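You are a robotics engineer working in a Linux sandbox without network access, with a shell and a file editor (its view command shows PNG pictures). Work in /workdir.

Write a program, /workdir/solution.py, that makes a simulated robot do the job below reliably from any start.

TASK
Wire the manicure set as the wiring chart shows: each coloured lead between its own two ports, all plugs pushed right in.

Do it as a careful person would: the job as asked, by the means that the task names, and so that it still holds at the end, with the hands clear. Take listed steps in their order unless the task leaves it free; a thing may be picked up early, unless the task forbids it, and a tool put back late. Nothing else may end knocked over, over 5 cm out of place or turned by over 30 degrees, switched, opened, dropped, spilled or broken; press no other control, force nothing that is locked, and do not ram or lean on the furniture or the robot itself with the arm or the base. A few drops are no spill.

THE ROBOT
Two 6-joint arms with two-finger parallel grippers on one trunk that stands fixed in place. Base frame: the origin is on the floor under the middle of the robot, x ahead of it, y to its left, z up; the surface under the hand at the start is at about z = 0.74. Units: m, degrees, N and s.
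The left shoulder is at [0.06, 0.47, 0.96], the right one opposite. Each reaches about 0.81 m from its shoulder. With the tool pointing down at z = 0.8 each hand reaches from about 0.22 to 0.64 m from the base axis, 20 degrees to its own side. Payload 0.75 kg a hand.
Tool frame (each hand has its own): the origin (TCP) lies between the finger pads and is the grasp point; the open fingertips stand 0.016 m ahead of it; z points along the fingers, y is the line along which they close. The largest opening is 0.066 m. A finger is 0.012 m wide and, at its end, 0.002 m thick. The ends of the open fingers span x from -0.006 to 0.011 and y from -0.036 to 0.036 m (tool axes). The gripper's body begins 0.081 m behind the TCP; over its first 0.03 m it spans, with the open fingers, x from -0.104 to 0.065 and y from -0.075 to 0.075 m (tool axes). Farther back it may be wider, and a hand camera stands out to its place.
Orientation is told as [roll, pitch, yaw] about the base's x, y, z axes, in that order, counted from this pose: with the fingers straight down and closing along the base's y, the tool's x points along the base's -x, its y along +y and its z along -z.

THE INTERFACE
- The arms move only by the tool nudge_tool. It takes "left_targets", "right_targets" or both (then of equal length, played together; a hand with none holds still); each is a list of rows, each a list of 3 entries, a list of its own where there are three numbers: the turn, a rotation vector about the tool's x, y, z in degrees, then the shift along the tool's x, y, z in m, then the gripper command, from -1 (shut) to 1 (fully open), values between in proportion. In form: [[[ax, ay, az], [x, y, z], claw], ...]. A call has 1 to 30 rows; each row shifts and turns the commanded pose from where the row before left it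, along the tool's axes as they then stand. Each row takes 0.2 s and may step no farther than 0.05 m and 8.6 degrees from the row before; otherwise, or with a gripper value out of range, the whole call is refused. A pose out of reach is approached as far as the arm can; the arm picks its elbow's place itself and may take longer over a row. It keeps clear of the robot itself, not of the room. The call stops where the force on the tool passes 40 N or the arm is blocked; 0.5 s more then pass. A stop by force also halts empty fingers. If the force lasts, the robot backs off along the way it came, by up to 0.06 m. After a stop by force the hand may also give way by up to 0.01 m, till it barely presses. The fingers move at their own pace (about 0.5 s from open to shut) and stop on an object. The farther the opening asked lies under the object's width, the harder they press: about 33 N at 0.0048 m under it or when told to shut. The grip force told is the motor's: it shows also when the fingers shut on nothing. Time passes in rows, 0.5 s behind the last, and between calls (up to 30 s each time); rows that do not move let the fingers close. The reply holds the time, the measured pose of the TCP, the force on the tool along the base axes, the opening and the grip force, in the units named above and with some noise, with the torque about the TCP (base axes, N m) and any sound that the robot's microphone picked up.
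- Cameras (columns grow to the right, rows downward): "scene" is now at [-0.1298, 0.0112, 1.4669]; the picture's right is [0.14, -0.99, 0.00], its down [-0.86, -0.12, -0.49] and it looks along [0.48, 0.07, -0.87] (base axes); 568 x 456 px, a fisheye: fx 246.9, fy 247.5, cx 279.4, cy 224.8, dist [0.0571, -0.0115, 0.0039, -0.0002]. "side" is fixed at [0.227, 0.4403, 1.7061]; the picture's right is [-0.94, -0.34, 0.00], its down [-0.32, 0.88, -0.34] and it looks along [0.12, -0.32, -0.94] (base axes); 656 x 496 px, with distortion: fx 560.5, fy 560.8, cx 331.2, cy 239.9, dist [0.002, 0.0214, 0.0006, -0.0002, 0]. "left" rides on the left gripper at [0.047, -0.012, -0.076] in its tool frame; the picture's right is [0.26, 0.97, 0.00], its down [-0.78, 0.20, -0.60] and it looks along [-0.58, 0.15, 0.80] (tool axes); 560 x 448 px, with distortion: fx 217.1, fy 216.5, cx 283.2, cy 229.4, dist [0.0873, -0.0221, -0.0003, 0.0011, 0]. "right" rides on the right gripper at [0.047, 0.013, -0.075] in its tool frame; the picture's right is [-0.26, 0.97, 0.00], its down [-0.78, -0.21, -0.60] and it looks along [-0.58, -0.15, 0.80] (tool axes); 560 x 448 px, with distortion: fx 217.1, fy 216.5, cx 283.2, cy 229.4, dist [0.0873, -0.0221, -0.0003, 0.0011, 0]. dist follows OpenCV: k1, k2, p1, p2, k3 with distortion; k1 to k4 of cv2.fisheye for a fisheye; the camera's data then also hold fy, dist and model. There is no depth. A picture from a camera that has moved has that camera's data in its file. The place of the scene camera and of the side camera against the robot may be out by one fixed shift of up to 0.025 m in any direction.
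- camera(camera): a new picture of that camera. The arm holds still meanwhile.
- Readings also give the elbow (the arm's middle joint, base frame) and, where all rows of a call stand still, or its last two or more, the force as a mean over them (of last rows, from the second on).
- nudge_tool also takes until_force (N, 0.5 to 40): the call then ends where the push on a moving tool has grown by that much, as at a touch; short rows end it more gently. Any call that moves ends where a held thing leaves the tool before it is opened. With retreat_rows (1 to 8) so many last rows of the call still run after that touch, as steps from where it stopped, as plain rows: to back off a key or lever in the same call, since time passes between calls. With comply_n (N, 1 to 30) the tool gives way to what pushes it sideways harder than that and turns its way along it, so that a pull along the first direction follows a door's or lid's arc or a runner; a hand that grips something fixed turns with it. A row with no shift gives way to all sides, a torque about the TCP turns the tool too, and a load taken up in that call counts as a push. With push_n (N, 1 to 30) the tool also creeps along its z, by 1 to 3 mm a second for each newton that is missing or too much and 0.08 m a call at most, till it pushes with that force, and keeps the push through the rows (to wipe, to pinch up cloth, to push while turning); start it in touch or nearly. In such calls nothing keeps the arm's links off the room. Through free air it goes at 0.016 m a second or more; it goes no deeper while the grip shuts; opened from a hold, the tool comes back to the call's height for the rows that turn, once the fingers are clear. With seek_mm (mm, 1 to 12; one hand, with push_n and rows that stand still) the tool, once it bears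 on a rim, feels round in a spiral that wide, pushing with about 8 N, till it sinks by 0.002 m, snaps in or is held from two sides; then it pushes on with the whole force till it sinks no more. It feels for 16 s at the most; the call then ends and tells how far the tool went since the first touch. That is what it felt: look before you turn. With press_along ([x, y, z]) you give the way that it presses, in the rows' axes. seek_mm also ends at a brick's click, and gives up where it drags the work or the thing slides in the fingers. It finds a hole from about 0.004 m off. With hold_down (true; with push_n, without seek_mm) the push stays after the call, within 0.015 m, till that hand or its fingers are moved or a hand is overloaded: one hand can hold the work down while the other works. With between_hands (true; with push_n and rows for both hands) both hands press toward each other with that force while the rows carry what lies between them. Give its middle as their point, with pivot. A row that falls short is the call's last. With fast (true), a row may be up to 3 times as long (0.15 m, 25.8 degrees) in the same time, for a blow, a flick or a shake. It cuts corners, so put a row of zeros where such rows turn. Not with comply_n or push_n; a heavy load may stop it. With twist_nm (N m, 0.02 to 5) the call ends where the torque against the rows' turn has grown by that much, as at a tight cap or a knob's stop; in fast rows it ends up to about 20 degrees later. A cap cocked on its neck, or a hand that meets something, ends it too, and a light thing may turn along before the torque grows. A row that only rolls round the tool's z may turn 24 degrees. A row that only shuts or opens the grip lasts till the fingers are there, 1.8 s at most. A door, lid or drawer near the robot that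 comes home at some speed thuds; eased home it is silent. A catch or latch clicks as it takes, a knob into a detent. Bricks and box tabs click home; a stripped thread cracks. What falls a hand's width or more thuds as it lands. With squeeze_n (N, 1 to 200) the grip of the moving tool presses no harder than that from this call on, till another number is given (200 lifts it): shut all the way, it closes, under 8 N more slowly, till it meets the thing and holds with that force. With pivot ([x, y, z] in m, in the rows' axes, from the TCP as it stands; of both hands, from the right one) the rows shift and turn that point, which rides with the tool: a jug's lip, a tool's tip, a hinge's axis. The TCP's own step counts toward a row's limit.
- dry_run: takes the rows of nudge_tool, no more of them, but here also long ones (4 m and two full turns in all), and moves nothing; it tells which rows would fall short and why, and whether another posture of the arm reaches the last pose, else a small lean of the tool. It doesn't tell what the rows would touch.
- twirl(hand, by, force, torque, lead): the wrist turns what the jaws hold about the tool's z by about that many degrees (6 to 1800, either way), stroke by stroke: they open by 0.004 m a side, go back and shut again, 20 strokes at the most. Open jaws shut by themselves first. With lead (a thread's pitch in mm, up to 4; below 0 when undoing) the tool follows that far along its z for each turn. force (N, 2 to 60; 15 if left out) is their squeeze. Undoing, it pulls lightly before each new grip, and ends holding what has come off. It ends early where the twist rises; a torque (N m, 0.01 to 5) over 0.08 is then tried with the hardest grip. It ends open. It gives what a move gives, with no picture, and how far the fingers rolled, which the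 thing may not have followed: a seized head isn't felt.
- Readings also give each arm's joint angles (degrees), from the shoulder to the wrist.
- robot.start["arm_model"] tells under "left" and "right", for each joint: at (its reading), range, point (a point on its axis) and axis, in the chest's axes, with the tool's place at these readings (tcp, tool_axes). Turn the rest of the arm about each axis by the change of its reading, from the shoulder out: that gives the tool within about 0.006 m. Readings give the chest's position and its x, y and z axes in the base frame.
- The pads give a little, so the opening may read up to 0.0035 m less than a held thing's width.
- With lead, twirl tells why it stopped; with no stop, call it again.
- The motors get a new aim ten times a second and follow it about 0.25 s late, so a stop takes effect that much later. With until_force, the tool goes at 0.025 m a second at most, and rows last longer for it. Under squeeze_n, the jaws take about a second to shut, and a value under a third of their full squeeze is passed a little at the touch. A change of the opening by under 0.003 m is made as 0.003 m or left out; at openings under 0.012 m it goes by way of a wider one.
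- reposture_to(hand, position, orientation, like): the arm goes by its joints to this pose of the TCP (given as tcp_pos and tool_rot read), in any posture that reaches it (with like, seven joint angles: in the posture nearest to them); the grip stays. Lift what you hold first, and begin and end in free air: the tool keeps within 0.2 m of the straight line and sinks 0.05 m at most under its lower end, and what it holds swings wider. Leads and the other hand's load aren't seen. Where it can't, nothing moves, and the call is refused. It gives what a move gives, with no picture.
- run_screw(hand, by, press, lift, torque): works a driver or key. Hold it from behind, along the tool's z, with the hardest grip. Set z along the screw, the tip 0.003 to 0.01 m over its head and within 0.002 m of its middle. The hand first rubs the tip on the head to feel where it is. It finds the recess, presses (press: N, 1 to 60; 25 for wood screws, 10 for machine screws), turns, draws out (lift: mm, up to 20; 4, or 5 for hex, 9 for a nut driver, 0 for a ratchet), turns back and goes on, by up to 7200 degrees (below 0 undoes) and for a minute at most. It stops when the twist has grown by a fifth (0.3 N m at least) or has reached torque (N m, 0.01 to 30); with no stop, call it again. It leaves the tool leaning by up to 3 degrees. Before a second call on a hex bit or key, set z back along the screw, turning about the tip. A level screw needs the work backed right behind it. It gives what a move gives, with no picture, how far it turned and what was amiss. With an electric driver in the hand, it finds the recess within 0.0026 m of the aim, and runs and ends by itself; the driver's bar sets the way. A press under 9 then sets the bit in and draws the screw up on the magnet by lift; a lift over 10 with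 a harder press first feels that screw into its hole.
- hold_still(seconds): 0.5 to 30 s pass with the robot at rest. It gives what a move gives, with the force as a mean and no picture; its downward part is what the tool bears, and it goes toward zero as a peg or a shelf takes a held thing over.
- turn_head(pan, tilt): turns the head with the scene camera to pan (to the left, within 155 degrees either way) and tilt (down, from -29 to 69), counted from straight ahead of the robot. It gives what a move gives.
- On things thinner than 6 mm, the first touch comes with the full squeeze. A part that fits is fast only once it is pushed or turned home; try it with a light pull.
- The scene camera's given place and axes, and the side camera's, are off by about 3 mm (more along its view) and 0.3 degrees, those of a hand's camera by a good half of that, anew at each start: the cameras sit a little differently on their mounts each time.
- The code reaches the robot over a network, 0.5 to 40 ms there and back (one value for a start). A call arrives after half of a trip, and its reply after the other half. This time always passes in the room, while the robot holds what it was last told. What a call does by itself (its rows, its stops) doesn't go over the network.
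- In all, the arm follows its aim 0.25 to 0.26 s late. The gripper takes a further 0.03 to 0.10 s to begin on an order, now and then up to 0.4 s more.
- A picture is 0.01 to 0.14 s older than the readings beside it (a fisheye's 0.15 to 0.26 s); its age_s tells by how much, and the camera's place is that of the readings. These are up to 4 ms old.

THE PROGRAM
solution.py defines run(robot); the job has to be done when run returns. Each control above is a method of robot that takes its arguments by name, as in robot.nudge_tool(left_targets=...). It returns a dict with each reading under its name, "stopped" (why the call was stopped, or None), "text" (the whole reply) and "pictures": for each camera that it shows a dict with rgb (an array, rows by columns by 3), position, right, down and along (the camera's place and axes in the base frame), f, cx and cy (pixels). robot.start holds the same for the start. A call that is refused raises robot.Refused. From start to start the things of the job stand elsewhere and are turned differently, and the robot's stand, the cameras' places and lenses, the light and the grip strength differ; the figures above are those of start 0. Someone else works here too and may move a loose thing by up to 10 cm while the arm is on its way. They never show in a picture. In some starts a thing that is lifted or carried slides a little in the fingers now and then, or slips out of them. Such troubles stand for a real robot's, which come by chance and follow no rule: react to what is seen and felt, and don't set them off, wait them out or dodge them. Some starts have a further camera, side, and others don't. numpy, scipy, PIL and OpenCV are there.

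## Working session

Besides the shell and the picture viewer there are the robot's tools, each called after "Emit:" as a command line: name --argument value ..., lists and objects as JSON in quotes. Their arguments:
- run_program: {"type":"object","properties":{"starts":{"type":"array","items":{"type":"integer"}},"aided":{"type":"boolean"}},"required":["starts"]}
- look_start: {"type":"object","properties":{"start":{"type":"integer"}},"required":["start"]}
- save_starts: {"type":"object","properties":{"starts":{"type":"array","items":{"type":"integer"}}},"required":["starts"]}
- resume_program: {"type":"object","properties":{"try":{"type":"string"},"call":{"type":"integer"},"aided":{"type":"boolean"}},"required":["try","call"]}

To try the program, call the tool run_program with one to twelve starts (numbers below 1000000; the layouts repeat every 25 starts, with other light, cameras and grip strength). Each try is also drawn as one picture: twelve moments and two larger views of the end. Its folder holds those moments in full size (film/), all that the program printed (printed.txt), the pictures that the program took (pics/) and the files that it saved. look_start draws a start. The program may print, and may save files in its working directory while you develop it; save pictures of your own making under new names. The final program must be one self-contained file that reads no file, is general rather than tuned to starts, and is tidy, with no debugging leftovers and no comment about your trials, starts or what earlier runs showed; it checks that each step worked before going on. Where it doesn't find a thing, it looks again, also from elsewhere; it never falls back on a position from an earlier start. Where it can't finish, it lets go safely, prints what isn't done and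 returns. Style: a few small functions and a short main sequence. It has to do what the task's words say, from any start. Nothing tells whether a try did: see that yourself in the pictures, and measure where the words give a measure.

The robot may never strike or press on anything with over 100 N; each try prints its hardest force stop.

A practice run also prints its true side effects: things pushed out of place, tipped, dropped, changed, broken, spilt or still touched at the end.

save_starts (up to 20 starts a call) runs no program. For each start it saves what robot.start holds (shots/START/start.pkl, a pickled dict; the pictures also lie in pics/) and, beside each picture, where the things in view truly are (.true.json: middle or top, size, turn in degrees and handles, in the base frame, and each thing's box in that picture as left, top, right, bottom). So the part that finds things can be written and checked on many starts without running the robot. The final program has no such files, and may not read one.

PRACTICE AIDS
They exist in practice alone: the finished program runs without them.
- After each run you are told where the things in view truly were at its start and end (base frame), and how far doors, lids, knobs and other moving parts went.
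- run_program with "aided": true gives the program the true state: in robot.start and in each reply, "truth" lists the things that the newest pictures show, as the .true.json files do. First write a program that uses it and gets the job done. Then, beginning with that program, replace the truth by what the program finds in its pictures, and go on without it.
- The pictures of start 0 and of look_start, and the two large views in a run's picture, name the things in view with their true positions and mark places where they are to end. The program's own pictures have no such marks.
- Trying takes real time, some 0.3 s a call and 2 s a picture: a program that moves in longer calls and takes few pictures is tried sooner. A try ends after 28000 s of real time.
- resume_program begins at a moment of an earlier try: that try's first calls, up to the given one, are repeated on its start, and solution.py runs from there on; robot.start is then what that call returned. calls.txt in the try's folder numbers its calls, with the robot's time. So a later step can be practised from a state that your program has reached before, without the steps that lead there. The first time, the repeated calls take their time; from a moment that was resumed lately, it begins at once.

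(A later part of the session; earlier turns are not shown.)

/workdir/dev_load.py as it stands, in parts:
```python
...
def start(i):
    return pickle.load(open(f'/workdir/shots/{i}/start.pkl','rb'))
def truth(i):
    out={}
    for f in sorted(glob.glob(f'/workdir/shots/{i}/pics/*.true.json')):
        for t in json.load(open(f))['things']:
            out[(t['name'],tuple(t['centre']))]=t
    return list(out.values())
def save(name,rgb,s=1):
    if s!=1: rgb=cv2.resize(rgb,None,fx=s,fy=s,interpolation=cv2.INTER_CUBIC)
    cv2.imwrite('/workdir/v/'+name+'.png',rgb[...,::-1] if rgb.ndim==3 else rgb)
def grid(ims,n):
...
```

```bash
cd /workdir; cat src/c_plug.py src/d_arm.py
```

```text
# ---------------------------------------------------------------- colours and plugs
# Plug axes: x towards the pin, from the middle of the body.

WOOD = np.array([0.25, -0.38])
# Log red/green and log blue/green, counted from the wood's.
CHROMA = {"yellow": (-0.03, -0.7), "green": (-0.65, -0.25), "red": (0.85, 0.25), "blue": (-0.55, 0.72),
          "pink": (0.13, 0.33), "purple": (0.15, 0.72), "neutral": (-0.2, 0.33), "wood": (0.0, 0.0)}
LEADS = {"yellow": (0.3, 0.7, -1), "green": (-0.8, 1, -0.2), "red": (1, -1, 0), "blue": (-1, 0, 1)}
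PLUG_RADIUS, BODY_END, PIN_TIP = 0.007, 0.014, 0.024
PLUG_PARTS = [[(BODY_END, 0.0068), (0.0, 0.0069), (-BODY_END, 0.0069)], [(-BODY_END, 0.00395), (-0.025, 0.00255)]]


@lru_cache(4)
def chroma(view):
    smooth = np.log(cv2.GaussianBlur(np.float32(view.rgb), (0, 0), 0.6) + 4)
    ratios = np.float32(smooth[..., ::2] - smooth[..., 1:2] - WOOD)
    wooden = (np.linalg.norm(ratios, axis=-1) < 0.2) & (view.grey > 60)
    return ratios - np.median(ratios[wooden], axis=0) if wooden.sum() > 2000 else ratios


@lru_cache(8)
def tint(view, colour):
    """How much each pixel has of a lead's colour, from 0 to 1."""
    base = np.array(CHROMA["neutral" if colour == "blue" else "wood"])
    way = np.array(CHROMA[colour]) - base
    offset = chroma(view) - base
    along = offset @ way / (way @ way)
    aside = np.abs(offset @ unit(np.array([-way[1], way[0]])))
    fitting = np.clip(3 - 2 * aside / (0.08 + 0.2 * np.abs(along)), 0, 1)
    return np.float32(np.clip((along - 0.2) / 0.6, 0, 1) * fitting * np.clip(view.rgb.max(-1) / 15 - 1, 0, 1))


def plug_outline(view, plug):
    """Points on the plug's outline in its own axes, and the outward directions in the picture."""
    points, normals, angles = [], [], np.linspace(0, 2 * np.pi, 36, endpoint=False)
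    for part in PLUG_PARTS:
        rims = np.concatenate([np.c_[x + 0 * angles, r * np.cos(angles), r * np.sin(angles)] for x, r in part])
        flat = view.project(carry(plug, rims))
        hull = cv2.convexHull(np.float32(flat), returnPoints=False)[:, 0]
        hull = np.r_[hull, hull[0]]
        run = np.r_[0, np.cumsum(np.linalg.norm(np.diff(flat[hull], axis=0), axis=1))]
        spaced = np.linspace(0, run[-1], 80 if len(part) > 2 else 40, endpoint=False)
        points.append(np.stack([np.interp(spaced, run, c) for c in rims[hull].T], -1))
        line = view.project(carry(plug, points[-1]))
        normals.append(unit(np.roll(line, -1, 0) - np.roll(line, 1, 0))[:, ::-1] * [1, -1])
    return np.concatenate(points), np.concatenate(normals)


def colour_edges(view, colour, places, normals, reach):
    """How far out from each place the lead's colour ends, in pixels, and whether it does so clearly."""
    steps = np.arange(-reach - 3, reach + 3.1, 0.5)
    at = np.float32(places[:, None] + normals[:, None] * steps[:, None])
    contrast = cv2.GaussianBlur(np.float32(view.rgb @ np.array(LEADS[colour], float)), (0, 0), 0.7)
    contrast, share = (cv2.remap(image, at[..., 0], at[..., 1], cv2.INTER_LINEAR) for image in (contrast, tint(view, colour)))
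    fall = contrast[:, 5:-7] - contrast[:, 7:-5]
    clear = (share[:, 2:-10] > 0.45) & (share[:, 12:] < 0.4) & (fall > 2)
    best = np.clip(np.argmax(fall * clear, axis=1), 1, fall.shape[1] - 2)
    before, peak, after = (fall[np.arange(len(best)), best + i] for i in (-1, 0, 1))
    fraction = np.clip((before - after) / np.minimum(2 * (before + after - 2 * peak), -1e-3), -1, 1)
    return steps[6 + best] + fraction / 2, clear[np.arange(len(best)), best] & (peak >= np.maximum(before, after))


def fit_plug(view, colour, prior, spread, hidden=None):
    """Refines a plug's pose in one picture. Gives the pose and the share of its outline that was found."""
    plug = prior
    for reach in (9, 9, 6, 4, 3, 2, 2, 2):
        points, normals = plug_outline(view, plug)
        places = view.project(carry(plug, points))
        offsets, clear = colour_edges(view, colour, places, normals, reach)
        if hidden:
            clear &= ~hidden(points)
        nudged = [view.project(carry(moved(plug, step), points)) for step in np.eye(6) * 1e-5]
        jacobian = ((np.array(nudged) - places) * normals).sum(-1).T / 1e-5
        weight = clear / (1 + (offsets / (0.25 * reach)) ** 2) / (0.5 * reach) ** 2
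        stiffness = np.diag(1 / np.asarray(spread) ** 2)
        pull = jacobian.T * weight @ offsets + stiffness @ step_between(plug, prior)
        plug = moved(plug, np.linalg.solve(jacobian.T * weight @ jacobian + stiffness, pull))
    return plug, np.mean(clear & (np.abs(offsets) < 1))


# ---------------------------------------------------------------- the arms

JOINTS = [0, 1, 3, 4, 5, 6]
# A joint rests behind its command by its sag, and by its friction against the way that it last moved.
SAG = np.radians([0.0, -0.35, 0.1, -0.2, 0.0, 0.1])
FRICTION = np.radians([0.15, 1.0, 0.45, 0.25, 0.3, 0.2])
STIFFNESS = np.array([250.0, 270.0, 255.0, 115.0, 260.0, 100.0])
OPEN, SHUT = 1.0, -1.0


class Trouble(Exception):
    """A step did not work."""


def tool_axes(yaw, tilt, roll):
    """The fingers lean forward by tilt along the heading yaw, and roll about that heading."""
    return Rotation.from_euler("ZXY", [yaw, roll, -tilt]).as_matrix() @ TOOL_DOWN


class Arm:
    def __init__(self, robot, side):
        model = robot.start["arm_model"][side]
        chest = np.array(robot.start["chest position"])
        self.robot, self.side, self.sign = robot, side, 1 if side == "left" else -1
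        self.zero = np.radians(model["at"])[JOINTS]
        self.limits = np.radians(model["range"])[JOINTS].T
        self.points = np.array(model["point"])[JOINTS] + chest
        self.axes = unit(np.array(model["axis"])[JOINTS])
        self.tool = pose(turn(turn_of(np.array(model["tool_axes"]).T)), model["tcp"] + chest)
        self.read(robot.start)
        self.aim, self.way, self.claw = self.pose, np.zeros(6), OPEN

    def read(self, reply):
        axes = Rotation.from_euler("xyz", reply[self.side + "_tool_rot"], degrees=True).as_matrix() @ TOOL_DOWN
        self.reply, self.pose = reply, pose(axes, reply[self.side + "_tcp_pos"])
        self.joints = self.solve(self.pose, np.radians(reply[self.side + "_joint angles"])[JOINTS])[0]
        self.force, self.opening = np.array(reply[self.side + "_contact_force"]), reply[self.side + "_opening"]

    def forward(self, joints):
        """The tool's pose and Jacobian at these joint angles."""
        link, axes, points = np.eye(4), [], []
        for axis, point, spin in zip(self.axes, self.points, turn(self.axes * (joints - self.zero)[:, None])):
            axes.append(link[:3, :3] @ axis)
            points.append(carry(link, point))
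            link = link @ pose(spin, point - spin @ point)
        tool = link @ self.tool
        return tool, np.c_[np.cross(axes, tool[:3, 3] - points), axes].T

    def solve(self, target, joints):
        """The joint angles for a pose, starting from the given ones, and whether they reach it."""
        for _ in range(40):
            tool, jacobian = self.forward(joints)
            error = np.r_[target[:3, 3] - tool[:3, 3], turn_of(target[:3, :3] @ tool[:3, :3].T)]
            if np.abs(error).max() < 1e-5:
                return joints, True
            step = np.linalg.solve(jacobian.T @ jacobian + 1e-5 * np.eye(6), jacobian.T @ error)
            joints = joints + step / max(1, np.abs(step).max() / 0.4)
        return joints, False

    def lag(self):
        return self.solve(self.aim, self.joints)[0] - self.joints

    def send(self, aims, **options):
        """Commands a run of poses. Tells whether it ran to its end."""
        rows, last = [], self.aim
        for aim in aims:
            step = step_between(last, aim)
            count = int(max(np.linalg.norm(step[:3]) / 0.045, np.linalg.norm(step[3:]) / 0.14)) + 1
            for share in np.arange(count, 0, -1):
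                step = step_between(last, aim) / share
                rows.append([np.degrees(step[3:]).tolist(), step[:3].tolist(), self.claw])
                last = moved(last, step)
        for first in range(0, len(rows), 30):
            self.read(self.robot.nudge_tool(**{self.side + "_targets": rows[first:first + 30]}, **options))
            if self.reply["stopped"] or "out of reach" in self.reply["text"]:
                self.aim, self.way = self.pose, np.zeros(6)
                return False
        self.aim = last
        return True

    def go(self, *targets, pace=0.025):
        """Moves through the targets in straight lines, allowing for each joint's sag and friction."""
        joints, here, lag, aims = self.joints, self.pose, self.lag(), []
        for target in targets:
            first, end = joints, self.solve(target, joints)[0]
            count = int(max(np.linalg.norm(target[:3, 3] - here[:3, 3]) / pace, np.abs(end - first).max() / (4 * pace))) + 1
            for share in np.arange(1, count + 1) / count:
                between = first + share * (end - first)
                place = here[:3, 3] + share * (target[:3, 3] - here[:3, 3])
                wanted = self.solve(pose(self.forward(between)[0][:3, :3], place), between)[0]
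                way = np.where(np.abs(wanted - joints) > 0.001, np.sign(wanted - joints), self.way)
                lag = np.where(way == self.way, lag, SAG + way * FRICTION)
                joints, self.way = wanted, way
                aims.append(self.forward(joints + lag)[0])
            here = target
        return self.send(aims)

    def grip(self, claw):
        self.claw = claw
        self.send([self.aim] * 2)

    def look(self):
        return View(self.robot.camera(camera=self.side)["pictures"][self.side])
```

```bash
cd /workdir; cat dev_head.py lib.py dev_load.py show.py zoom.py; cat exp_ins.py
```

```text
import pickle
np.set_printoptions(precision=1,suppress=True,linewidth=170)
def true_plug(t):
    a=np.radians(t['yaw']+90);R=Rotation.from_euler('ZY',[a,-np.radians(t['tilt']-90)]).as_matrix()
    return pose(R,np.array(t['centre']))
def true_face(t):
    f=heading(np.radians(t['yaw']+90));return pose(np.array([[f[1],-f[0],0],UP,-f]).T,np.array([*t['centre'][:2],.744])-.075*f)
class Spy:
    def __init__(s,r): s.r=r;s.start=r.start;s.Refused=r.Refused;s.log=[];s.last=r.start;s.tag='';s.truth=[]
    def __getattr__(s,n):
        def f(**k):
            x=getattr(s.r,n)(**k)
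            if n=='camera': s.log.append(dict(s.last,pictures=x['pictures'],truth=x.get('truth'),tag=s.tag));s.truth=x.get('truth')
            else:
                s.last=x;s.log.append(dict(x,call=(n,k)))
                ls=[l for l in x['text'].split('\n') if ':' not in l or l.startswith(('sound','heard','stopped'))]
                if ls: print('   !',ls)
            return x
        return f
    def dump(s): pickle.dump(s.log,open('log.pkl','wb'))
import glob
exec(''.join(open(f).read() for f in sorted(glob.glob('/workdir/src/*.py'))))
np.set_printoptions(precision=2,suppress=True,linewidth=170)
from dev_load import *
def true_plug(t):
    a=np.radians(t['yaw']+90);R=Rotation.from_euler('ZY',[a,-np.radians(t['tilt']-90)]).as_matrix()
    return pose(R,np.array(t['centre']))
def true_face(t):
    f=heading(np.radians(t['yaw']+90));return pose(np.array([[f[1],-f[0],0],UP,-f]).T,np.array([*t['centre'][:2],.744])-.075*f)
def draw_plug(view,plug,colour,box=None,s=5):
    pts,n=plug_outline(view,plug);pl=view.project(carry(plug,pts));o,c=colour_edges(view,colour,pl,n,2)
    c0=view.project(plug[:3,3]).astype(int)-[40,55]
    M=np.array([[-s,0,s*(c0[0]+80)],[0,-s,s*(c0[1]+100)]],float)
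    im=cv2.warpAffine(view.rgb,M,(80*s,100*s),flags=cv2.INTER_CUBIC);im=np.uint8(255*(im/255.)**.7)
    f=lambda p:tuple(np.int32(np.round(M[:,:2]@p+M[:,2])))
    for p,nn,oo,cc in zip(pl,n,o,c):
        cv2.circle(im,f(p),1,(255,255,255),-1)
        if cc: cv2.circle(im,f(p+nn*oo),1,(255,0,255),-1)
    cv2.circle(im,f(view.project(carry(plug,[PIN_TIP,0,0]))),2,(0,255,255),-1)
    return im
import pickle, json, numpy as np, cv2, glob, os
def start(i):
    return pickle.load(open(f'/workdir/shots/{i}/start.pkl','rb'))
def truth(i):
    out={}
    for f in sorted(glob.glob(f'/workdir/shots/{i}/pics/*.true.json')):
        for t in json.load(open(f))['things']:
            out[(t['name'],tuple(t['centre']))]=t
    return list(out.values())
def save(name,rgb,s=1):
    if s!=1: rgb=cv2.resize(rgb,None,fx=s,fy=s,interpolation=cv2.INTER_CUBIC)
    cv2.imwrite('/workdir/v/'+name+'.png',rgb[...,::-1] if rgb.ndim==3 else rgb)
def grid(ims,n):
    h=max(i.shape[0] for i in ims); w=max(i.shape[1] for i in ims)
    rows=(len(ims)+n-1)//n
    G=np.zeros((rows*h,n*w,3),np.uint8)
    for k,i in enumerate(ims):
        if i.ndim==2: i=np.dstack([i]*3)
        G[k//n*h:k//n*h+i.shape[0],k%n*w:k%n*w+i.shape[1]]=i
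    return G
import sys
from dev_load import *
d=sorted(glob.glob('runs/*'))[-1] if len(sys.argv)<2 or sys.argv[1]=='-' else glob.glob('runs/'+sys.argv[1]+'*')[0]
L=pickle.load(open(d+'/log.pkl','rb'))
ims=[np.ascontiguousarray(p['rgb'][::-1,::-1]) if c in('left','right') else p['rgb'].copy() for r in L for c,p in r['pictures'].items()]
for k,i in enumerate(ims): cv2.putText(i,str(k),(5,25),0,.8,(255,255,0),2)
print(d,len(ims))
sel=eval(sys.argv[2]) if len(sys.argv)>2 else range(min(12,len(ims)))
save('g1',grid([ims[k] for k in sel],3))
import sys
from dev_load import *
d=sorted(glob.glob('runs/*'))[-1] if sys.argv[1]=='-' else glob.glob('runs/'+sys.argv[1]+'*')[0]
L=pickle.load(open(d+'/log.pkl','rb'))
ims=[(np.ascontiguousarray(p['rgb'][::-1,::-1]),r.get('tag','')) for r in L for c,p in r['pictures'].items()]
out=[]
for k in eval(sys.argv[2]):
    im=cv2.resize(ims[k][0][140:290,225:325],None,fx=4,fy=4,interpolation=cv2.INTER_CUBIC)
    im=np.uint8(255*(im/255.)**.7)
    cv2.putText(im,str(k)+' '+str(ims[k][1]),(5,25),0,.8,(255,255,0),2);out.append(im)
save('g1',grid(out,4))
def run(robot):
    robot=Spy(robot)
    try: go(robot)
    finally: robot.dump()
def go(robot):
    A=Arm(robot,'right');T=np.radians(15)
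    P=true_plug(dict(centre=[.474,-.062,.747],yaw=-72,tilt=90));F=F0=true_face(dict(centre=[.605,-.135],yaw=-90))
    M=tool_axes(yaw_of(P[:3,0]),T,0);G=lambda h:pose(M,P[:3,3]-.009*M[:,2]+h*UP)
    A.read(robot.reposture_to(hand='right',position=[.4,-.15,.92],orientation=[0,0,0]));A.aim=pose(TOOL_DOWN,[.4,-.15,.92]);print(A.reply['text'][-300:],np.degrees(A.lag()))
    A.go(pose(tool_axes(0,T,.26),[.49,-.17,.86]));q=A.joints
    for j,d in enumerate((.1,.5,.3,.2,.2,.1)):
        o=[]
        for sg in(1,-1):
            A.send([A.forward(q+SAG+sg*np.radians(d)*np.eye(6)[j])[0]]*3);o.append(np.r_[A.reply['right_mean force'],A.reply['right_wrist_torque'],np.degrees(A.lag())])
        c=(o[0]-o[1])/(o[0][6+j]-o[1][6+j]);J=A.forward(q)[1]
        with np.printoptions(precision=2): print(j,c[:6],'JT',-J.T@c[:6]*57.3,'mid',(o[0]+o[1])[:3]/2,np.degrees(A.joints-q))
    A.claw=0;A.go(G(.06));
    v=A.look();P,sc=fit_plug(v,'green',P,[.01,.01,.003,.01,.02,.1]);P=true_plug(dict(centre=[.474,-.062,.747],yaw=-72,tilt=90));print(P[:3,3]*1e3,sc)
    for h in(.03,.02,.013,.008,.004,0,-.003):
        A.go(G(h))
        if A.pose[2,3]-G(h)[2,3]>.002 and h<.01:break
    A.grip(SHUT);print(A.opening)
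    grip0=np.linalg.inv(pose(M,-.009*M[:,2]))@pose(turn(UP*yaw_of(P[:3,0])),[0,0,0])
    roll=np.radians(15)
    def line(gap,grip): 
        port=moved(F,np.array([.04,.036,0,0,0,0]));ax=np.c_[-port[:3,2],-port[:3,0],port[:3,1]]@turn([roll,0,0])
        return pose(ax,port[:3,3]+(gap+PIN_TIP)*port[:3,2])@np.linalg.inv(grip)
    def tip(grip): return carry(np.linalg.inv(moved(F,np.array([.04,.036,0,0,0,0])))@A.pose@grip,[PIN_TIP,0,0])
    grip=grip0
    def look(tag,up=True):
        nonlocal F,grip
        robot.tag=tag;v=A.look()
        plug,sc=fit_plug(v,'green',A.pose@grip,[.004,.002,.003,.01,.15,.02],lambda p:(p[:,0]>-.008)&(p[:,1]>.003));g=np.linalg.inv(A.pose)@plug
        v.free[:]=0;cv2.fillPoly(v.free,[np.array([[559-x,447-y] for x,y in[(215,120),(292,120),(285,200),(256,202),(246,198)]])],1)
        F1,info,m,ar=align_face(v,'DRILL CONTROL',F,F,np.diag(1/np.array([.005,.005,.005,.015,.015,.015])**2))
        t=min([t for t in robot.truth if t['name']=='green plug'],key=lambda t:np.linalg.norm(t['centre']-A.pose[:3,3]))
        tt=carry(np.linalg.inv(moved(F0,np.array([.04,.036,0,0,0,0])))@true_plug(t),[PIN_TIP,0,0]);d=step_between(grip0,g)
        seen=carry(np.linalg.inv(moved(F1,np.array([.04,.036,0,0,0,0])))@plug,[PIN_TIP,0,0])
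        print(tag,'seen',seen*1e3,'true',tt*1e3,t['tilt'],'%.2f %.2f'%(sc,m),np.degrees(A.lag()),A.force,[t['centre'] for t in robot.truth if t['name']=='drill control'])
        if up:F,grip=F1,g
    A.go(pose(M,A.pose[:3,3]+[-.01,0,.04]),line(.06,grip))
    for gap in(.05,.04,.03,.022,.015,.009,.005,.002):
        A.go(line(gap,grip))
        if gap in(.04,.022,.009):look('g%g'%(gap*1e3))
        else: print('   ',tip(grip)*1e3)
    f=-F[:3,2];lag0=A.lag()
    for k in range(22):
        J=A.forward(A.joints)[1];push=J[:3].T@f/STIFFNESS
        load=max(0,(A.lag()-lag0)@push/(push@push))
        x=tip(grip)[2];q=A.solve(line(x-.002,grip),A.joints)[0]
        ok=A.send([A.forward(q+lag0+push*load)[0]]);look('p%d F%.1f'%(k,load),False)
        if not ok or load>7 or 'click' in A.reply['text']:break
    for load in(12,16,20,25,30,35):
        x=tip(grip)[2];q=A.solve(line(x,grip),A.joints)[0]
        ok=A.send([A.forward(q+lag0*[1,0,1,1,1,1]+push*load)[0]]*3);look('P F%.1f'%(load),False);print(A.reply.get('right_mean force'))
        if 'click' in A.reply['text']:break
    A.send([A.forward(A.joints+SAG)[0]]);look('rest',False)
    A.grip(0);look('open',False)
    A.go(pose(A.pose[:3,:3],A.pose[:3,3]-.04*A.pose[:3,2]));look('up',False)
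```

View /workdir/start0/pics/000_side.png

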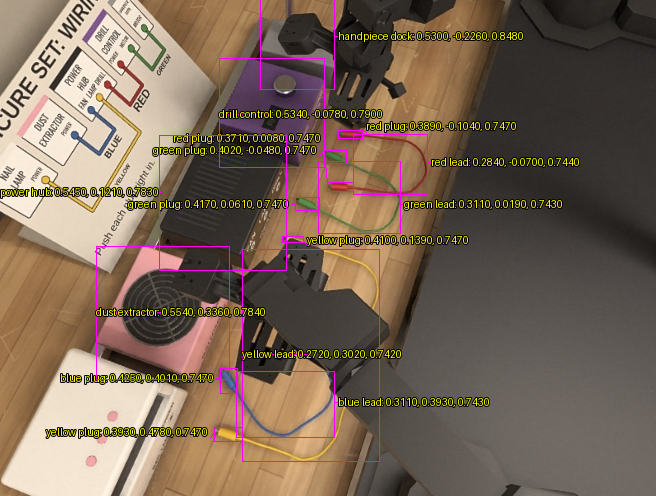

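```bash
cd /workdir; python - <<'E'
from lib import *
ims=[]
for i in (0,3,7,12):
    s=start(i); ims.append(s['pictures']['scene']['rgb']); print(i,s['head pan, tilt'],s['left_tcp_pos'],s['right_tcp_pos'],list(s['pictures']))
save('g1',grid(ims,2),1.4)
for t in truth(0): print({k:t[k] for k in t if k!='box'})
E
cat runs/011_start9/printed.txt | cut -c1-220 | tail -40
```

```text
0 [8.2, 60.7] [0.3272, 0.332, 1.0207] [0.3531, -0.0206, 0.9856] ['scene', 'right', 'left', 'side']
3 [37.8, 59.1] [0.3141, 0.3131, 1.0866] [0.3519, -0.0408, 1.0106] ['scene', 'right', 'left', 'side']
7 [12.9, 35.2] [0.355, 0.4142, 1.0148] [0.2888, 0.0201, 0.9859] ['scene', 'right', 'left', 'side']
12 [29.9, 44.7] [0.3884, 0.4409, 1.0919] [0.3542, 0.0058, 0.9846] ['scene', 'right', 'left', 'side']
{'name': 'yellow lead', 'centre': [0.272, 0.302, 0.742], 'corners': [[0.388, 0.138, 0.747], [0.371, 0.477, 0.747], [0.245, 0.458, 0.742], [0.254, 0.151, 0.742]], 'top_z': 0.747}
{'name': 'yellow plug', 'centre': [0.393, 0.478, 0.747], 'size': [0.014, 0.014, 0.048], 'yaw': -87.0, 'tilt': 90, 'foot_top_z': [0.74, 0.754]}
{'name': 'yellow plug', 'centre': [0.41, 0.139, 0.747], 'size': [0.014, 0.014, 0.048], 'yaw': -87.0, 'tilt': 90, 'foot_top_z': [0.74, 0.754]}
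{'name': 'blue lead', 'centre': [0.311, 0.393, 0.743], 'corners': [[0.407, 0.413, 0.747], [0.312, 0.452, 0.742], [0.257, 0.365, 0.742], [0.329, 0.297, 0.747]], 'top_z': 0.747}
{'name': 'blue plug', 'centre': [0.425, 0.401, 0.747], 'size': [0.014, 0.014, 0.048], 'yaw': -124.0, 'tilt': 90, 'foot_top_z': [0.74, 0.754]}
{'name': 'blue plug', 'centre': [0.348, 0.285, 0.747], 'size': [0.014, 0.014, 0.048], 'yaw': -124.0, 'tilt': 90, 'foot_top_z': [0.74, 0.754]}
{'name': 'green lead', 'centre': [0.311, 0.019, 0.743], 'corners': [[0.395, 0.064, 0.747], [0.273, 0.062, 0.742], [0.263, -0.014, 0.742], [0.381, -0.045, 0.747]], 'top_z': 0.747}
{'name': 'green plug', 'centre': [0.417, 0.061, 0.747], 'size': [0.014, 0.014, 0.048], 'yaw': -97.0, 'tilt': 90, 'foot_top_z': [0.74, 0.754]}
{'name': 'green plug', 'centre': [0.402, -0.048, 0.747], 'size': [0.014, 0.014, 0.048], 'yaw': -97.0, 'tilt': 90, 'foot_top_z': [0.74, 0.754]}
{'name': 'red lead', 'centre': [0.284, -0.07, 0.744], 'corners': [[0.368, -0.11, 0.747], [0.35, 0.003, 0.747], [0.24, -0.032, 0.746], [0.256, -0.12, 0.742]], 'top_z': 0.747}
{'name': 'red plug', 'centre': [0.371, 0.008, 0.747], 'size': [0.014, 0.014, 0.048], 'yaw': -75.0, 'tilt': 90, 'foot_top_z': [0.739, 0.755]}
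{'name': 'red plug', 'centre': [0.389, -0.104, 0.747], 'size': [0.014, 0.014, 0.048], 'yaw': -75.0, 'tilt': 90, 'foot_top_z': [0.74, 0.754]}
{'name': 'drill control', 'centre': [0.534, -0.078, 0.79], 'size': [0.15, 0.15, 0.101], 'yaw': -89.0, 'tilt': 0, 'foot_top_z': [0.74, 0.841]}
{'name': 'power hub', 'centre': [0.545, 0.121, 0.783], 'size': [0.19, 0.15, 0.086], 'yaw': -90.0, 'tilt': 0, 'foot_top_z': [0.74, 0.826]}
{'name': 'dust extractor', 'centre': [0.554, 0.336, 0.784], 'size': [0.17, 0.15, 0.087], 'yaw': -89.0, 'tilt': 0, 'foot_top_z': [0.74, 0.827]}
{'name': 'handpiece dock', 'centre': [0.53, -0.226, 0.848], 'size': [0.08, 0.15, 0.215], 'yaw': -86.0, 'tilt': 0, 'foot_top_z': [0.74, 0.955]}
[477.3 -59.9 746.9] 0.025
down [ 1.   0.8 -0.6] [-0.1  0.5 -0.1 -0.2 -0.7  0.4] [-15.3 -15.7   3.3]
down [1.  1.6 2.8] [-0.2  0.7  0.5 -0.2 -0.4 -0.1] [3.8 5.5 4.5]
down [-1.1 -0.3 -0.7] [-0.2  0.9  0.1 -0.3 -0.  -0. ] [5.1 5.3 4.9]
down [-1.1 -1.  -2.4] [-0.2  0.7 -0.5 -0.3 -0.1 -0. ] [-14.4 -14.9   2.8]
down [-0.1 -0.6  0.2] [-0.1  0.7 -0.3 -0.6 -0.4  0.3] [-13.2 -13.4   4.5]
down [1.6 0.6 3.9] [ 0.1  1.   0.8 -0.2 -0.7 -0. ] [ 0.  -1.1  8.6]
0.0126
    [ 0.1  1.1 50.9]
g40 read [ 0.  -0.7 40. ] seen [-1.2 -1.5 46. ] true [ 4. -5. 45.] 90 grip [-6.   0.4 -2.1] [-2.3  0.7] 0.54 0.25 [-0.2  0.7 -0.3 -0.9 -0.2  0.7] [-12.8  -9.    2.7] [[0.605, -0.135, 0.79]]
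    [-0.6 -1.2 30.7]
g22 read [-0.9  0.2 22.7] seen [-1.5  1.3 22.2] true [ 3.4 -2.8 22. ] 88 grip [-5.8  0.4 -1.7] [-2.9  0.7] 0.58 0.29 [-0.2  0.7 -0.4 -1.  -0.   0.2] [-14.7  -8.3   2.1] [[0.605, -0.135, 0.79]]
    [-1.5 -0.8 15.9]
g9 read [ 1.  -0.1  8.6] seen [ 5.5 -3.1  8.4] true [ 6.4 -4.3  8. ] 87 grip [-5.6 -0.1 -1.7] [-3.4  0.8] 0.58 0.93 [-0.2  0.6 -0.4 -0.8  0.2  0.1] [-15.7  -7.5   2.2] [[0.605, -0.135, 0.79]]
    [-1.6 -0.3  6.3]
    [-1.7  0.8  3.1]
p0 F0.0 read [0.2 0.  1. ] seen [-0.2 -0.8 -0.4] true [ 0.8 -0.3  1. ] 87 grip [-5.6  0.5 -2.2] [-3.   0.7] 0.58 0.93 [-0.2  0.6 -0.3 -1.  -0.3  0.7] [-15.7  -8.1   2.7] [[0.605, -0.135, 0.79]]
p1 F0.0 read [-0.5  0.3 -0. ] seen [-0.3  0.  -1.3] true [ 0.8 -0.3  0. ] 87 grip [-5.5 -0.1 -1.9] [-3.3  0.6] 0.58 0.93 [-0.3  0.6 -0.3 -0.9 -0.5  0.5] [-18.4 -10.    4.4] [[0.605, -0.135, 0.79]]
p2 F0.8 read [-0.4  0.2 -0.7] seen [-0.3  0.  -2. ] true [ 0.8 -0.3 -1. ] 87 grip [-5.6  0.  -1.8] [-3.1  0.5] 0.57 0.94 [-0.4  0.7 -0.5 -1.  -0.3  0.5] [-14.5  -8.2   5.6] [[0.605, -0.135, 0.79]]
p3 F2.2 read [-0.2  0.5 -1.7] seen [-0.3 -0.2 -3.1] true [ 0.8 -0.3 -2. ] 87 grip [-5.6  0.2 -2.2] [-2.8  0.5] 0.57 0.93 [-0.5  0.7 -0.7 -1.  -0.2  0.4] [-20.7  -9.5   3.4] [[0.605, -0.135, 0.79]]
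p4 F3.2 read [-0.3  0.3 -2.6] seen [-0.5 -0.1 -3.6] true [ 0.8 -0.3 -3. ] 87 grip [-5.7  0.3 -2. ] [-2.5  0.5] 0.58 0.93 [-0.5  0.5 -0.4 -1.  -0.8  0.3] [-21.8 -10.8   4.5] [[0.605, -0.135, 0.79]]
p5 F4.2 read [-0.3  0.3 -2.8] seen [-0.4 -0.2 -4. ] true [ 0.8 -0.3 -3. ] 87 grip [-5.6  0.2 -2.1] [-2.5  0.4] 0.58 0.93 [-0.6  0.6 -0.7 -1.  -0.7  0.3] [-23.1  -9.3   4. ] [[0.605, -0.135, 0.79]]
p6 F5.9 read [-0.4  0.1 -3.9] seen [-0.5 -0.2 -5.2] true [ 0.8 -0.3 -4. ] 87 grip [-5.6  0.3 -1.8] [-2.7  0.4] 0.57 0.93 [-0.7  0.4 -0.5 -1.1 -0.9  0.3] [-21.9  -9.4   3.6] [[0.605, -0.135, 0.79]]
p7 F6.7 read [-0.4  0.1 -4.1] seen [-0.5  0.2 -5.1] true [ 0.8 -0.3 -4. ] 87 grip [-5.5  0.3 -1.7] [-3.   0.5] 0.57 0.94 [-0.8  0.5 -0.8 -1.1 -0.8  0.3] [-21.3  -8.1   5.3] [[0.605, -0.135, 0.79]]
p8 F8.4 read [-0.4  0.1 -4.6] seen [-0.5  0.2 -5.7] true [ 0.8 -0.3 -5. ] 87 grip [-5.8  0.3 -1.7] [-3.   0.4] 0.58 0.94 [-0.9  0.3 -0.7 -1.1 -1.2  0.3] [-29.4 -12.5   3.9] [[0.605, -0.135, 0.79]]
p9 F9.7 read [-0.3  0.1 -5. ] seen [-0.5  0.4 -5.9] true [ 1.3 -0.3 -4.9] 87 grip [-5.5  0.2 -1.6] [-2.9  0.4] 0.57 0.93 [-1.   0.2 -0.8 -1.1 -1.3  0.1] [-17.8  -6.3   4.8] [[0.605, -0.135, 0.79]]
p10 F11.0 read [-0.1  0.1 -5.1] seen [-0.6  0.4 -6.1] true [ 1.3 -0.3 -4.9] 87 grip [-5.7  0.5 -1.5] [-2.6  0.4] 0.57 0.93 [-1.1  0.3 -1.1 -1.1 -1.1  0. ] [-27.2 -10.8   3.9] [[0.605, -0.135, 0.79]]
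p11 F12.7 read [-0.2  0.1 -5.3] seen [-0.5  0.1 -6.4] true [ 1.3 -0.3 -4.9] 87 grip [-5.4  0.4 -1.8] [-2.9  0.4] 0.58 0.93 [-1.2  0.2 -1.  -1.2 -1.4  0.1] [-21.8  -6.6   1.9] [[0.605, -0.135, 0.791]]
p12 F14.2 read [-0.2  0.2 -6.3] seen [-0.5  0.2 -6.7] true [ 1.3 -0.3 -5.9] 87 grip [-5.8  0.2 -1.8] [-3.   0.3] 0.57 0.93 [-1.3  0.1 -1.1 -1.3 -1.3  0.1] [-29.1 -10.6   5.3] [[0.606, -0.135, 0.79]]
   ! ['stopped in row 1 (right hand): the force on the tool passed its limit at 40 N (the readings are from after the stop); the commanded pose is now the measured one']
p13 F15.0 read [-0.5  0.1 -6.6] seen [-0.5 -0.3 -6.7] true [ 1.3 -0.7 -6.9] 86 grip [-5.5 -0.1 -2.1] [-2.4  0.1] 0.58 0.93 [0. 0. 0. 0. 0. 0.] [4.8 2.5 4.1] [[0.606, -0.135, 0.791]]
rest read [-0.4  0.2 -6.5] seen [-0.5  0.2 -6.7] true [ 1.3 -0.7 -6.9] 86 grip [-5.7 -0.1 -1.9] [-3.2  0.2] 0.57 0.92 [-0.  -0.3  0.  -0.2  0.  -0. ] [-2.4 -1.  -2. ] [[0.606, -0.135, 0.791]]
open read [-0.4  0.3 -6.6] seen [-0.3 -0.3 -5.8] true [-0.4  0.7 -5.9] 94 grip [-6.6 -1.  -3.7] [-6.4  1.6] 0.59 0.96 [-0.1 -0.3 -0.   0.1  0.2 -0.1] [10.7  5.7  0.1] [[0.606, -0.135, 0.791]]
up read [10.5 37.   1.1] seen [ 8.5 38.5 -0.8] true [-0.4  0.7 -5.9] 94 grip [-3.6  2.4 -2.9] [-8.7  0.3] 0.12 0.00 [-0.1 -1.4  0.4 -0.3  0.5  0.4] [14.5  8.9 -4.7] [[0.606, -0.135, 0.791]]
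```

View /workdir/v/g1.png

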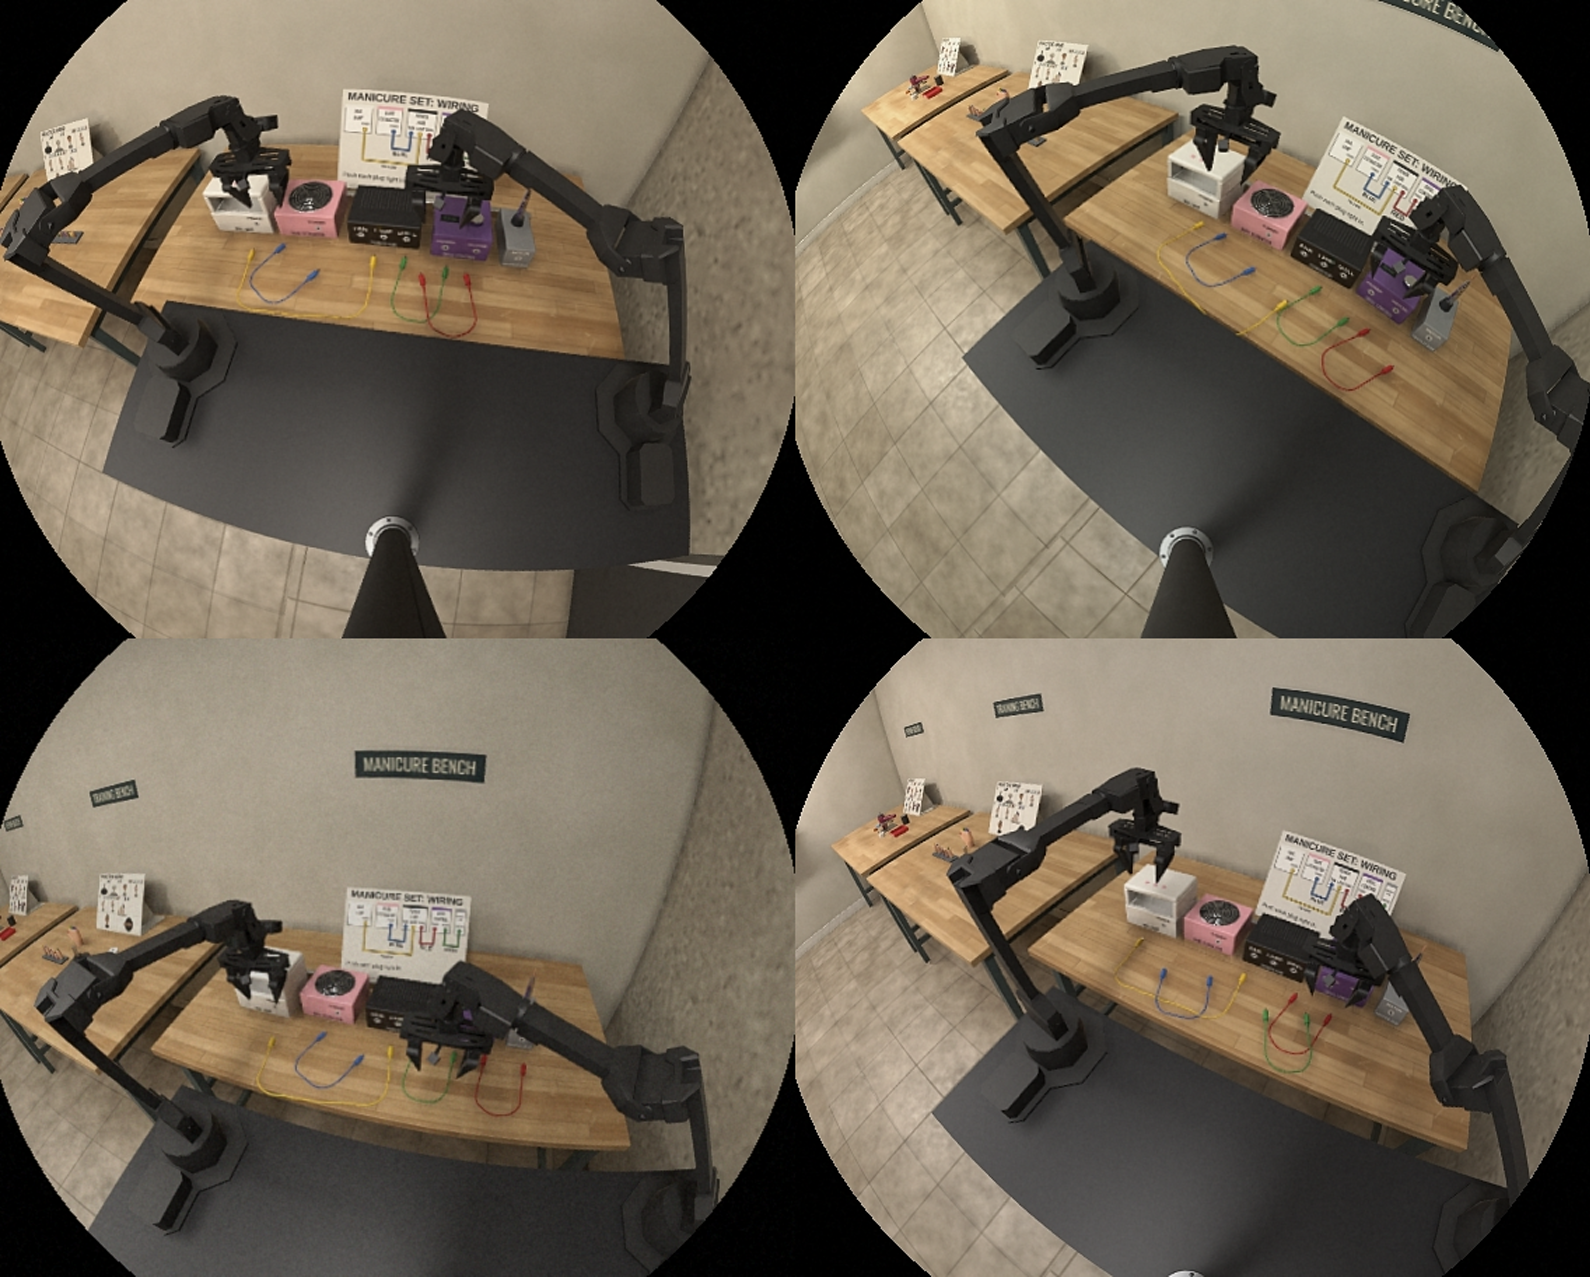

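```bash
cd /workdir; python show.py 011 "[0,1,2,3,10,19]"; python - <<'E'
import pickle
V=pickle.load(open('/workdir/views5.pkl','rb'));print(len(V),type(V[0]),[type(x) for x in V[0]] if not isinstance(V[0],dict) else V[0].keys())
E
cat t4.py
```

```text
runs/011_start9 21
from dev_load import *
from dev_cam import *
np.set_printoptions(precision=2,suppress=True,linewidth=150)
P={}
for cam in('scene','left','right'):
  H=np.zeros((500,500,3),np.float32);W=[]
  for i in range(25):
    s=start(i);C=Cam(s['pictures'][cam])
    Y,X=np.meshgrid(np.arange(.62,-.32,-.001),np.arange(.56,.3,-.001))
    G=np.dstack([X,Y,0*X+.747]);im=C.sample(G,cv2.GaussianBlur(C.rgb,(0,0),.7)).astype(np.float32)
    ok=im.max(2)>50
    px=im[ok];w=np.median(px,0);W.append(w)
    l=np.log((px+2)/w);a=l[:,0]-l[:,1];b=l[:,2]-l[:,1]
    x=np.clip((a+1.5)*160,0,499).astype(int);y=np.clip((b+1.3)*160,0,499).astype(int)
    cnt=np.zeros((500,500));np.add.at(cnt,(y,x),1)
    col=np.zeros((500,500,3));np.add.at(col,(y,x),px/px.max(1,keepdims=True))
    H=np.maximum(H,col/np.maximum(cnt,1)[...,None]*np.clip(np.log1p(cnt)/2.5,0,1)[...,None])
  W=np.array(W);print(cam,W.min(0),W.max(0),np.log(W[:,0]/W[:,1]),np.log(W[:,2]/W[:,1]))
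  H=np.uint8(H*255)
  for v in np.arange(-1,1.6,.5):
    H[int((v+1.3)*160),::4]=120;H[::4,int((v+1.5)*160)]=120
  P[cam]=H
save('g1',grid(list(P.values()),3))Traceback (most recent call last):
  File "<stdin>", line 2, in <module>
KeyError: 0
```

View /workdir/v/g1.png

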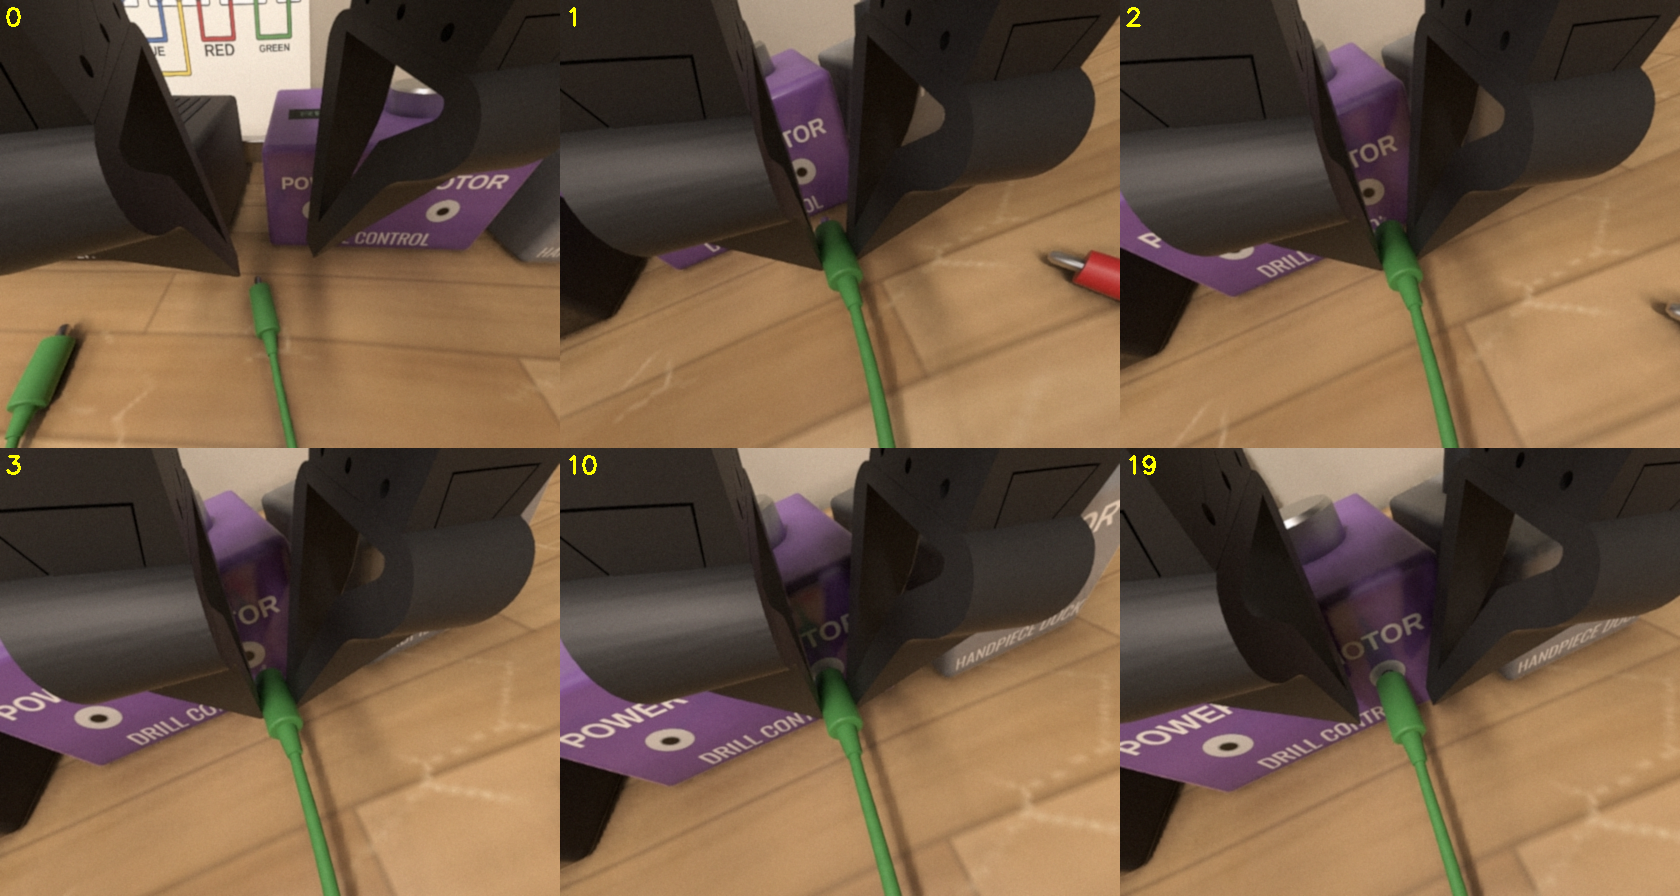

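```bash
cd /workdir; python - <<'E'
import pickle
V=pickle.load(open('/workdir/views5.pkl','rb'));print({k:len(v) for k,v in V.items()});v=list(V.values())[0][0];print([type(x) for x in v] if not isinstance(v,dict) else v.keys())
E
grep -l views5 *.py; cat t3.py; cat t5.py
```

```text
{'nail lamp': 25, 'dust extractor': 22, 'power hub': 57, 'drill control': 26, 'handpiece dock': 22}
dict_keys(['p', 'free', 'c', 'yaw', 'run', 'h', 't0', 't', 'R0', 'R', 'g', 'H', 's', 'sc', 'F', 'match'])
dev_err.py
dev_fit3.py
from dev_load import *
from dev_cam import *
ims=[]
for i in range(25):
    s=start(i);C=Cam(s['pictures']['scene'])
    Y,X=np.meshgrid(np.arange(.72,-.42,-.003),np.arange(.72,.18,-.003))
    ims.append(C.sample(np.dstack([X,Y,0*X+.747])))
save('g1',grid(ims,4))
from lib import *
import time
out=[]
for run in('009_start9','010_start9'):
  L=[r for r in pickle.load(open(f'runs/{run}/log.pkl','rb')) if r['pictures']]
  F0=true_face(dict(centre=[.605,-.135],yaw=-90))
  for k,r in enumerate(L):
    if k<3 or r['right_opening']>.02 or (k%2 and k<24) or k>26: continue
    v=View(r['pictures']['right']);tool=pose(Rotation.from_euler('xyz',r['right_tool_rot'],degrees=True).as_matrix()@TOOL_DOWN,r['right_tcp_pos'])
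    t=min([t for t in r['truth'] if t['name']=='green plug'],key=lambda t:np.linalg.norm(t['centre']-tool[:3,3]));P=true_plug(t)
    hand=pose(turn([0,np.radians(15),0])@TOOL_DOWN,[0,0,0]); hand=pose(np.linalg.inv(turn([0,-np.radians(15),0])@TOOL_DOWN),[0,0,.008]);hand=moved(hand,np.array([.006,0,0,0,0,0]))
    t0=time.time()
    plug,sc=fit_plug(v,'green',tool@hand,[.005,.003,.003,.01,.15,.04],lambda p:(p[:,0]>-.008)&(p[:,1]>.003))
    t1=time.time()
    v.free[:]=0;cv2.fillPoly(v.free,[np.array([[559-x,447-y] for x,y in[(215,120),(292,120),(285,205),(256,207),(246,200)]])],1)
    if k==4: F=F0
    F,info,m,ar=align_face(v,'DRILL CONTROL',F if k>4 else moved(F0,np.array([0,0,0,0,0,0.])),F0,np.diag(1/np.array([.01,.01,.01,.02,.02,.02])**2))
    port=moved(F,np.array([.04,.036,0,0,0,0]));tip=carry(np.linalg.inv(port)@plug,[PIN_TIP,0,0]);ax=(np.linalg.inv(port)@plug)[:3,0]
    port0=moved(F0,np.array([.04,.036,0,0,0,0]));tip0=carry(np.linalg.inv(port0)@P,[PIN_TIP,0,0])
    d=step_between(tool@hand,plug)
    print(r['tag'],'hand',d[:3]*1e3,np.degrees(d[4:]),round(sc,2),'tip',tip*1e3,'true',tip0*1e3,'pitch %.1f %d'%(np.degrees(ax[1]),t['tilt']-90),'m %.2f'%m)
    if k in(4,12,20,26):out.append(draw_plug(v,plug,'green'))
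print(t1-t0)
save('g1',grid(out,4))
```

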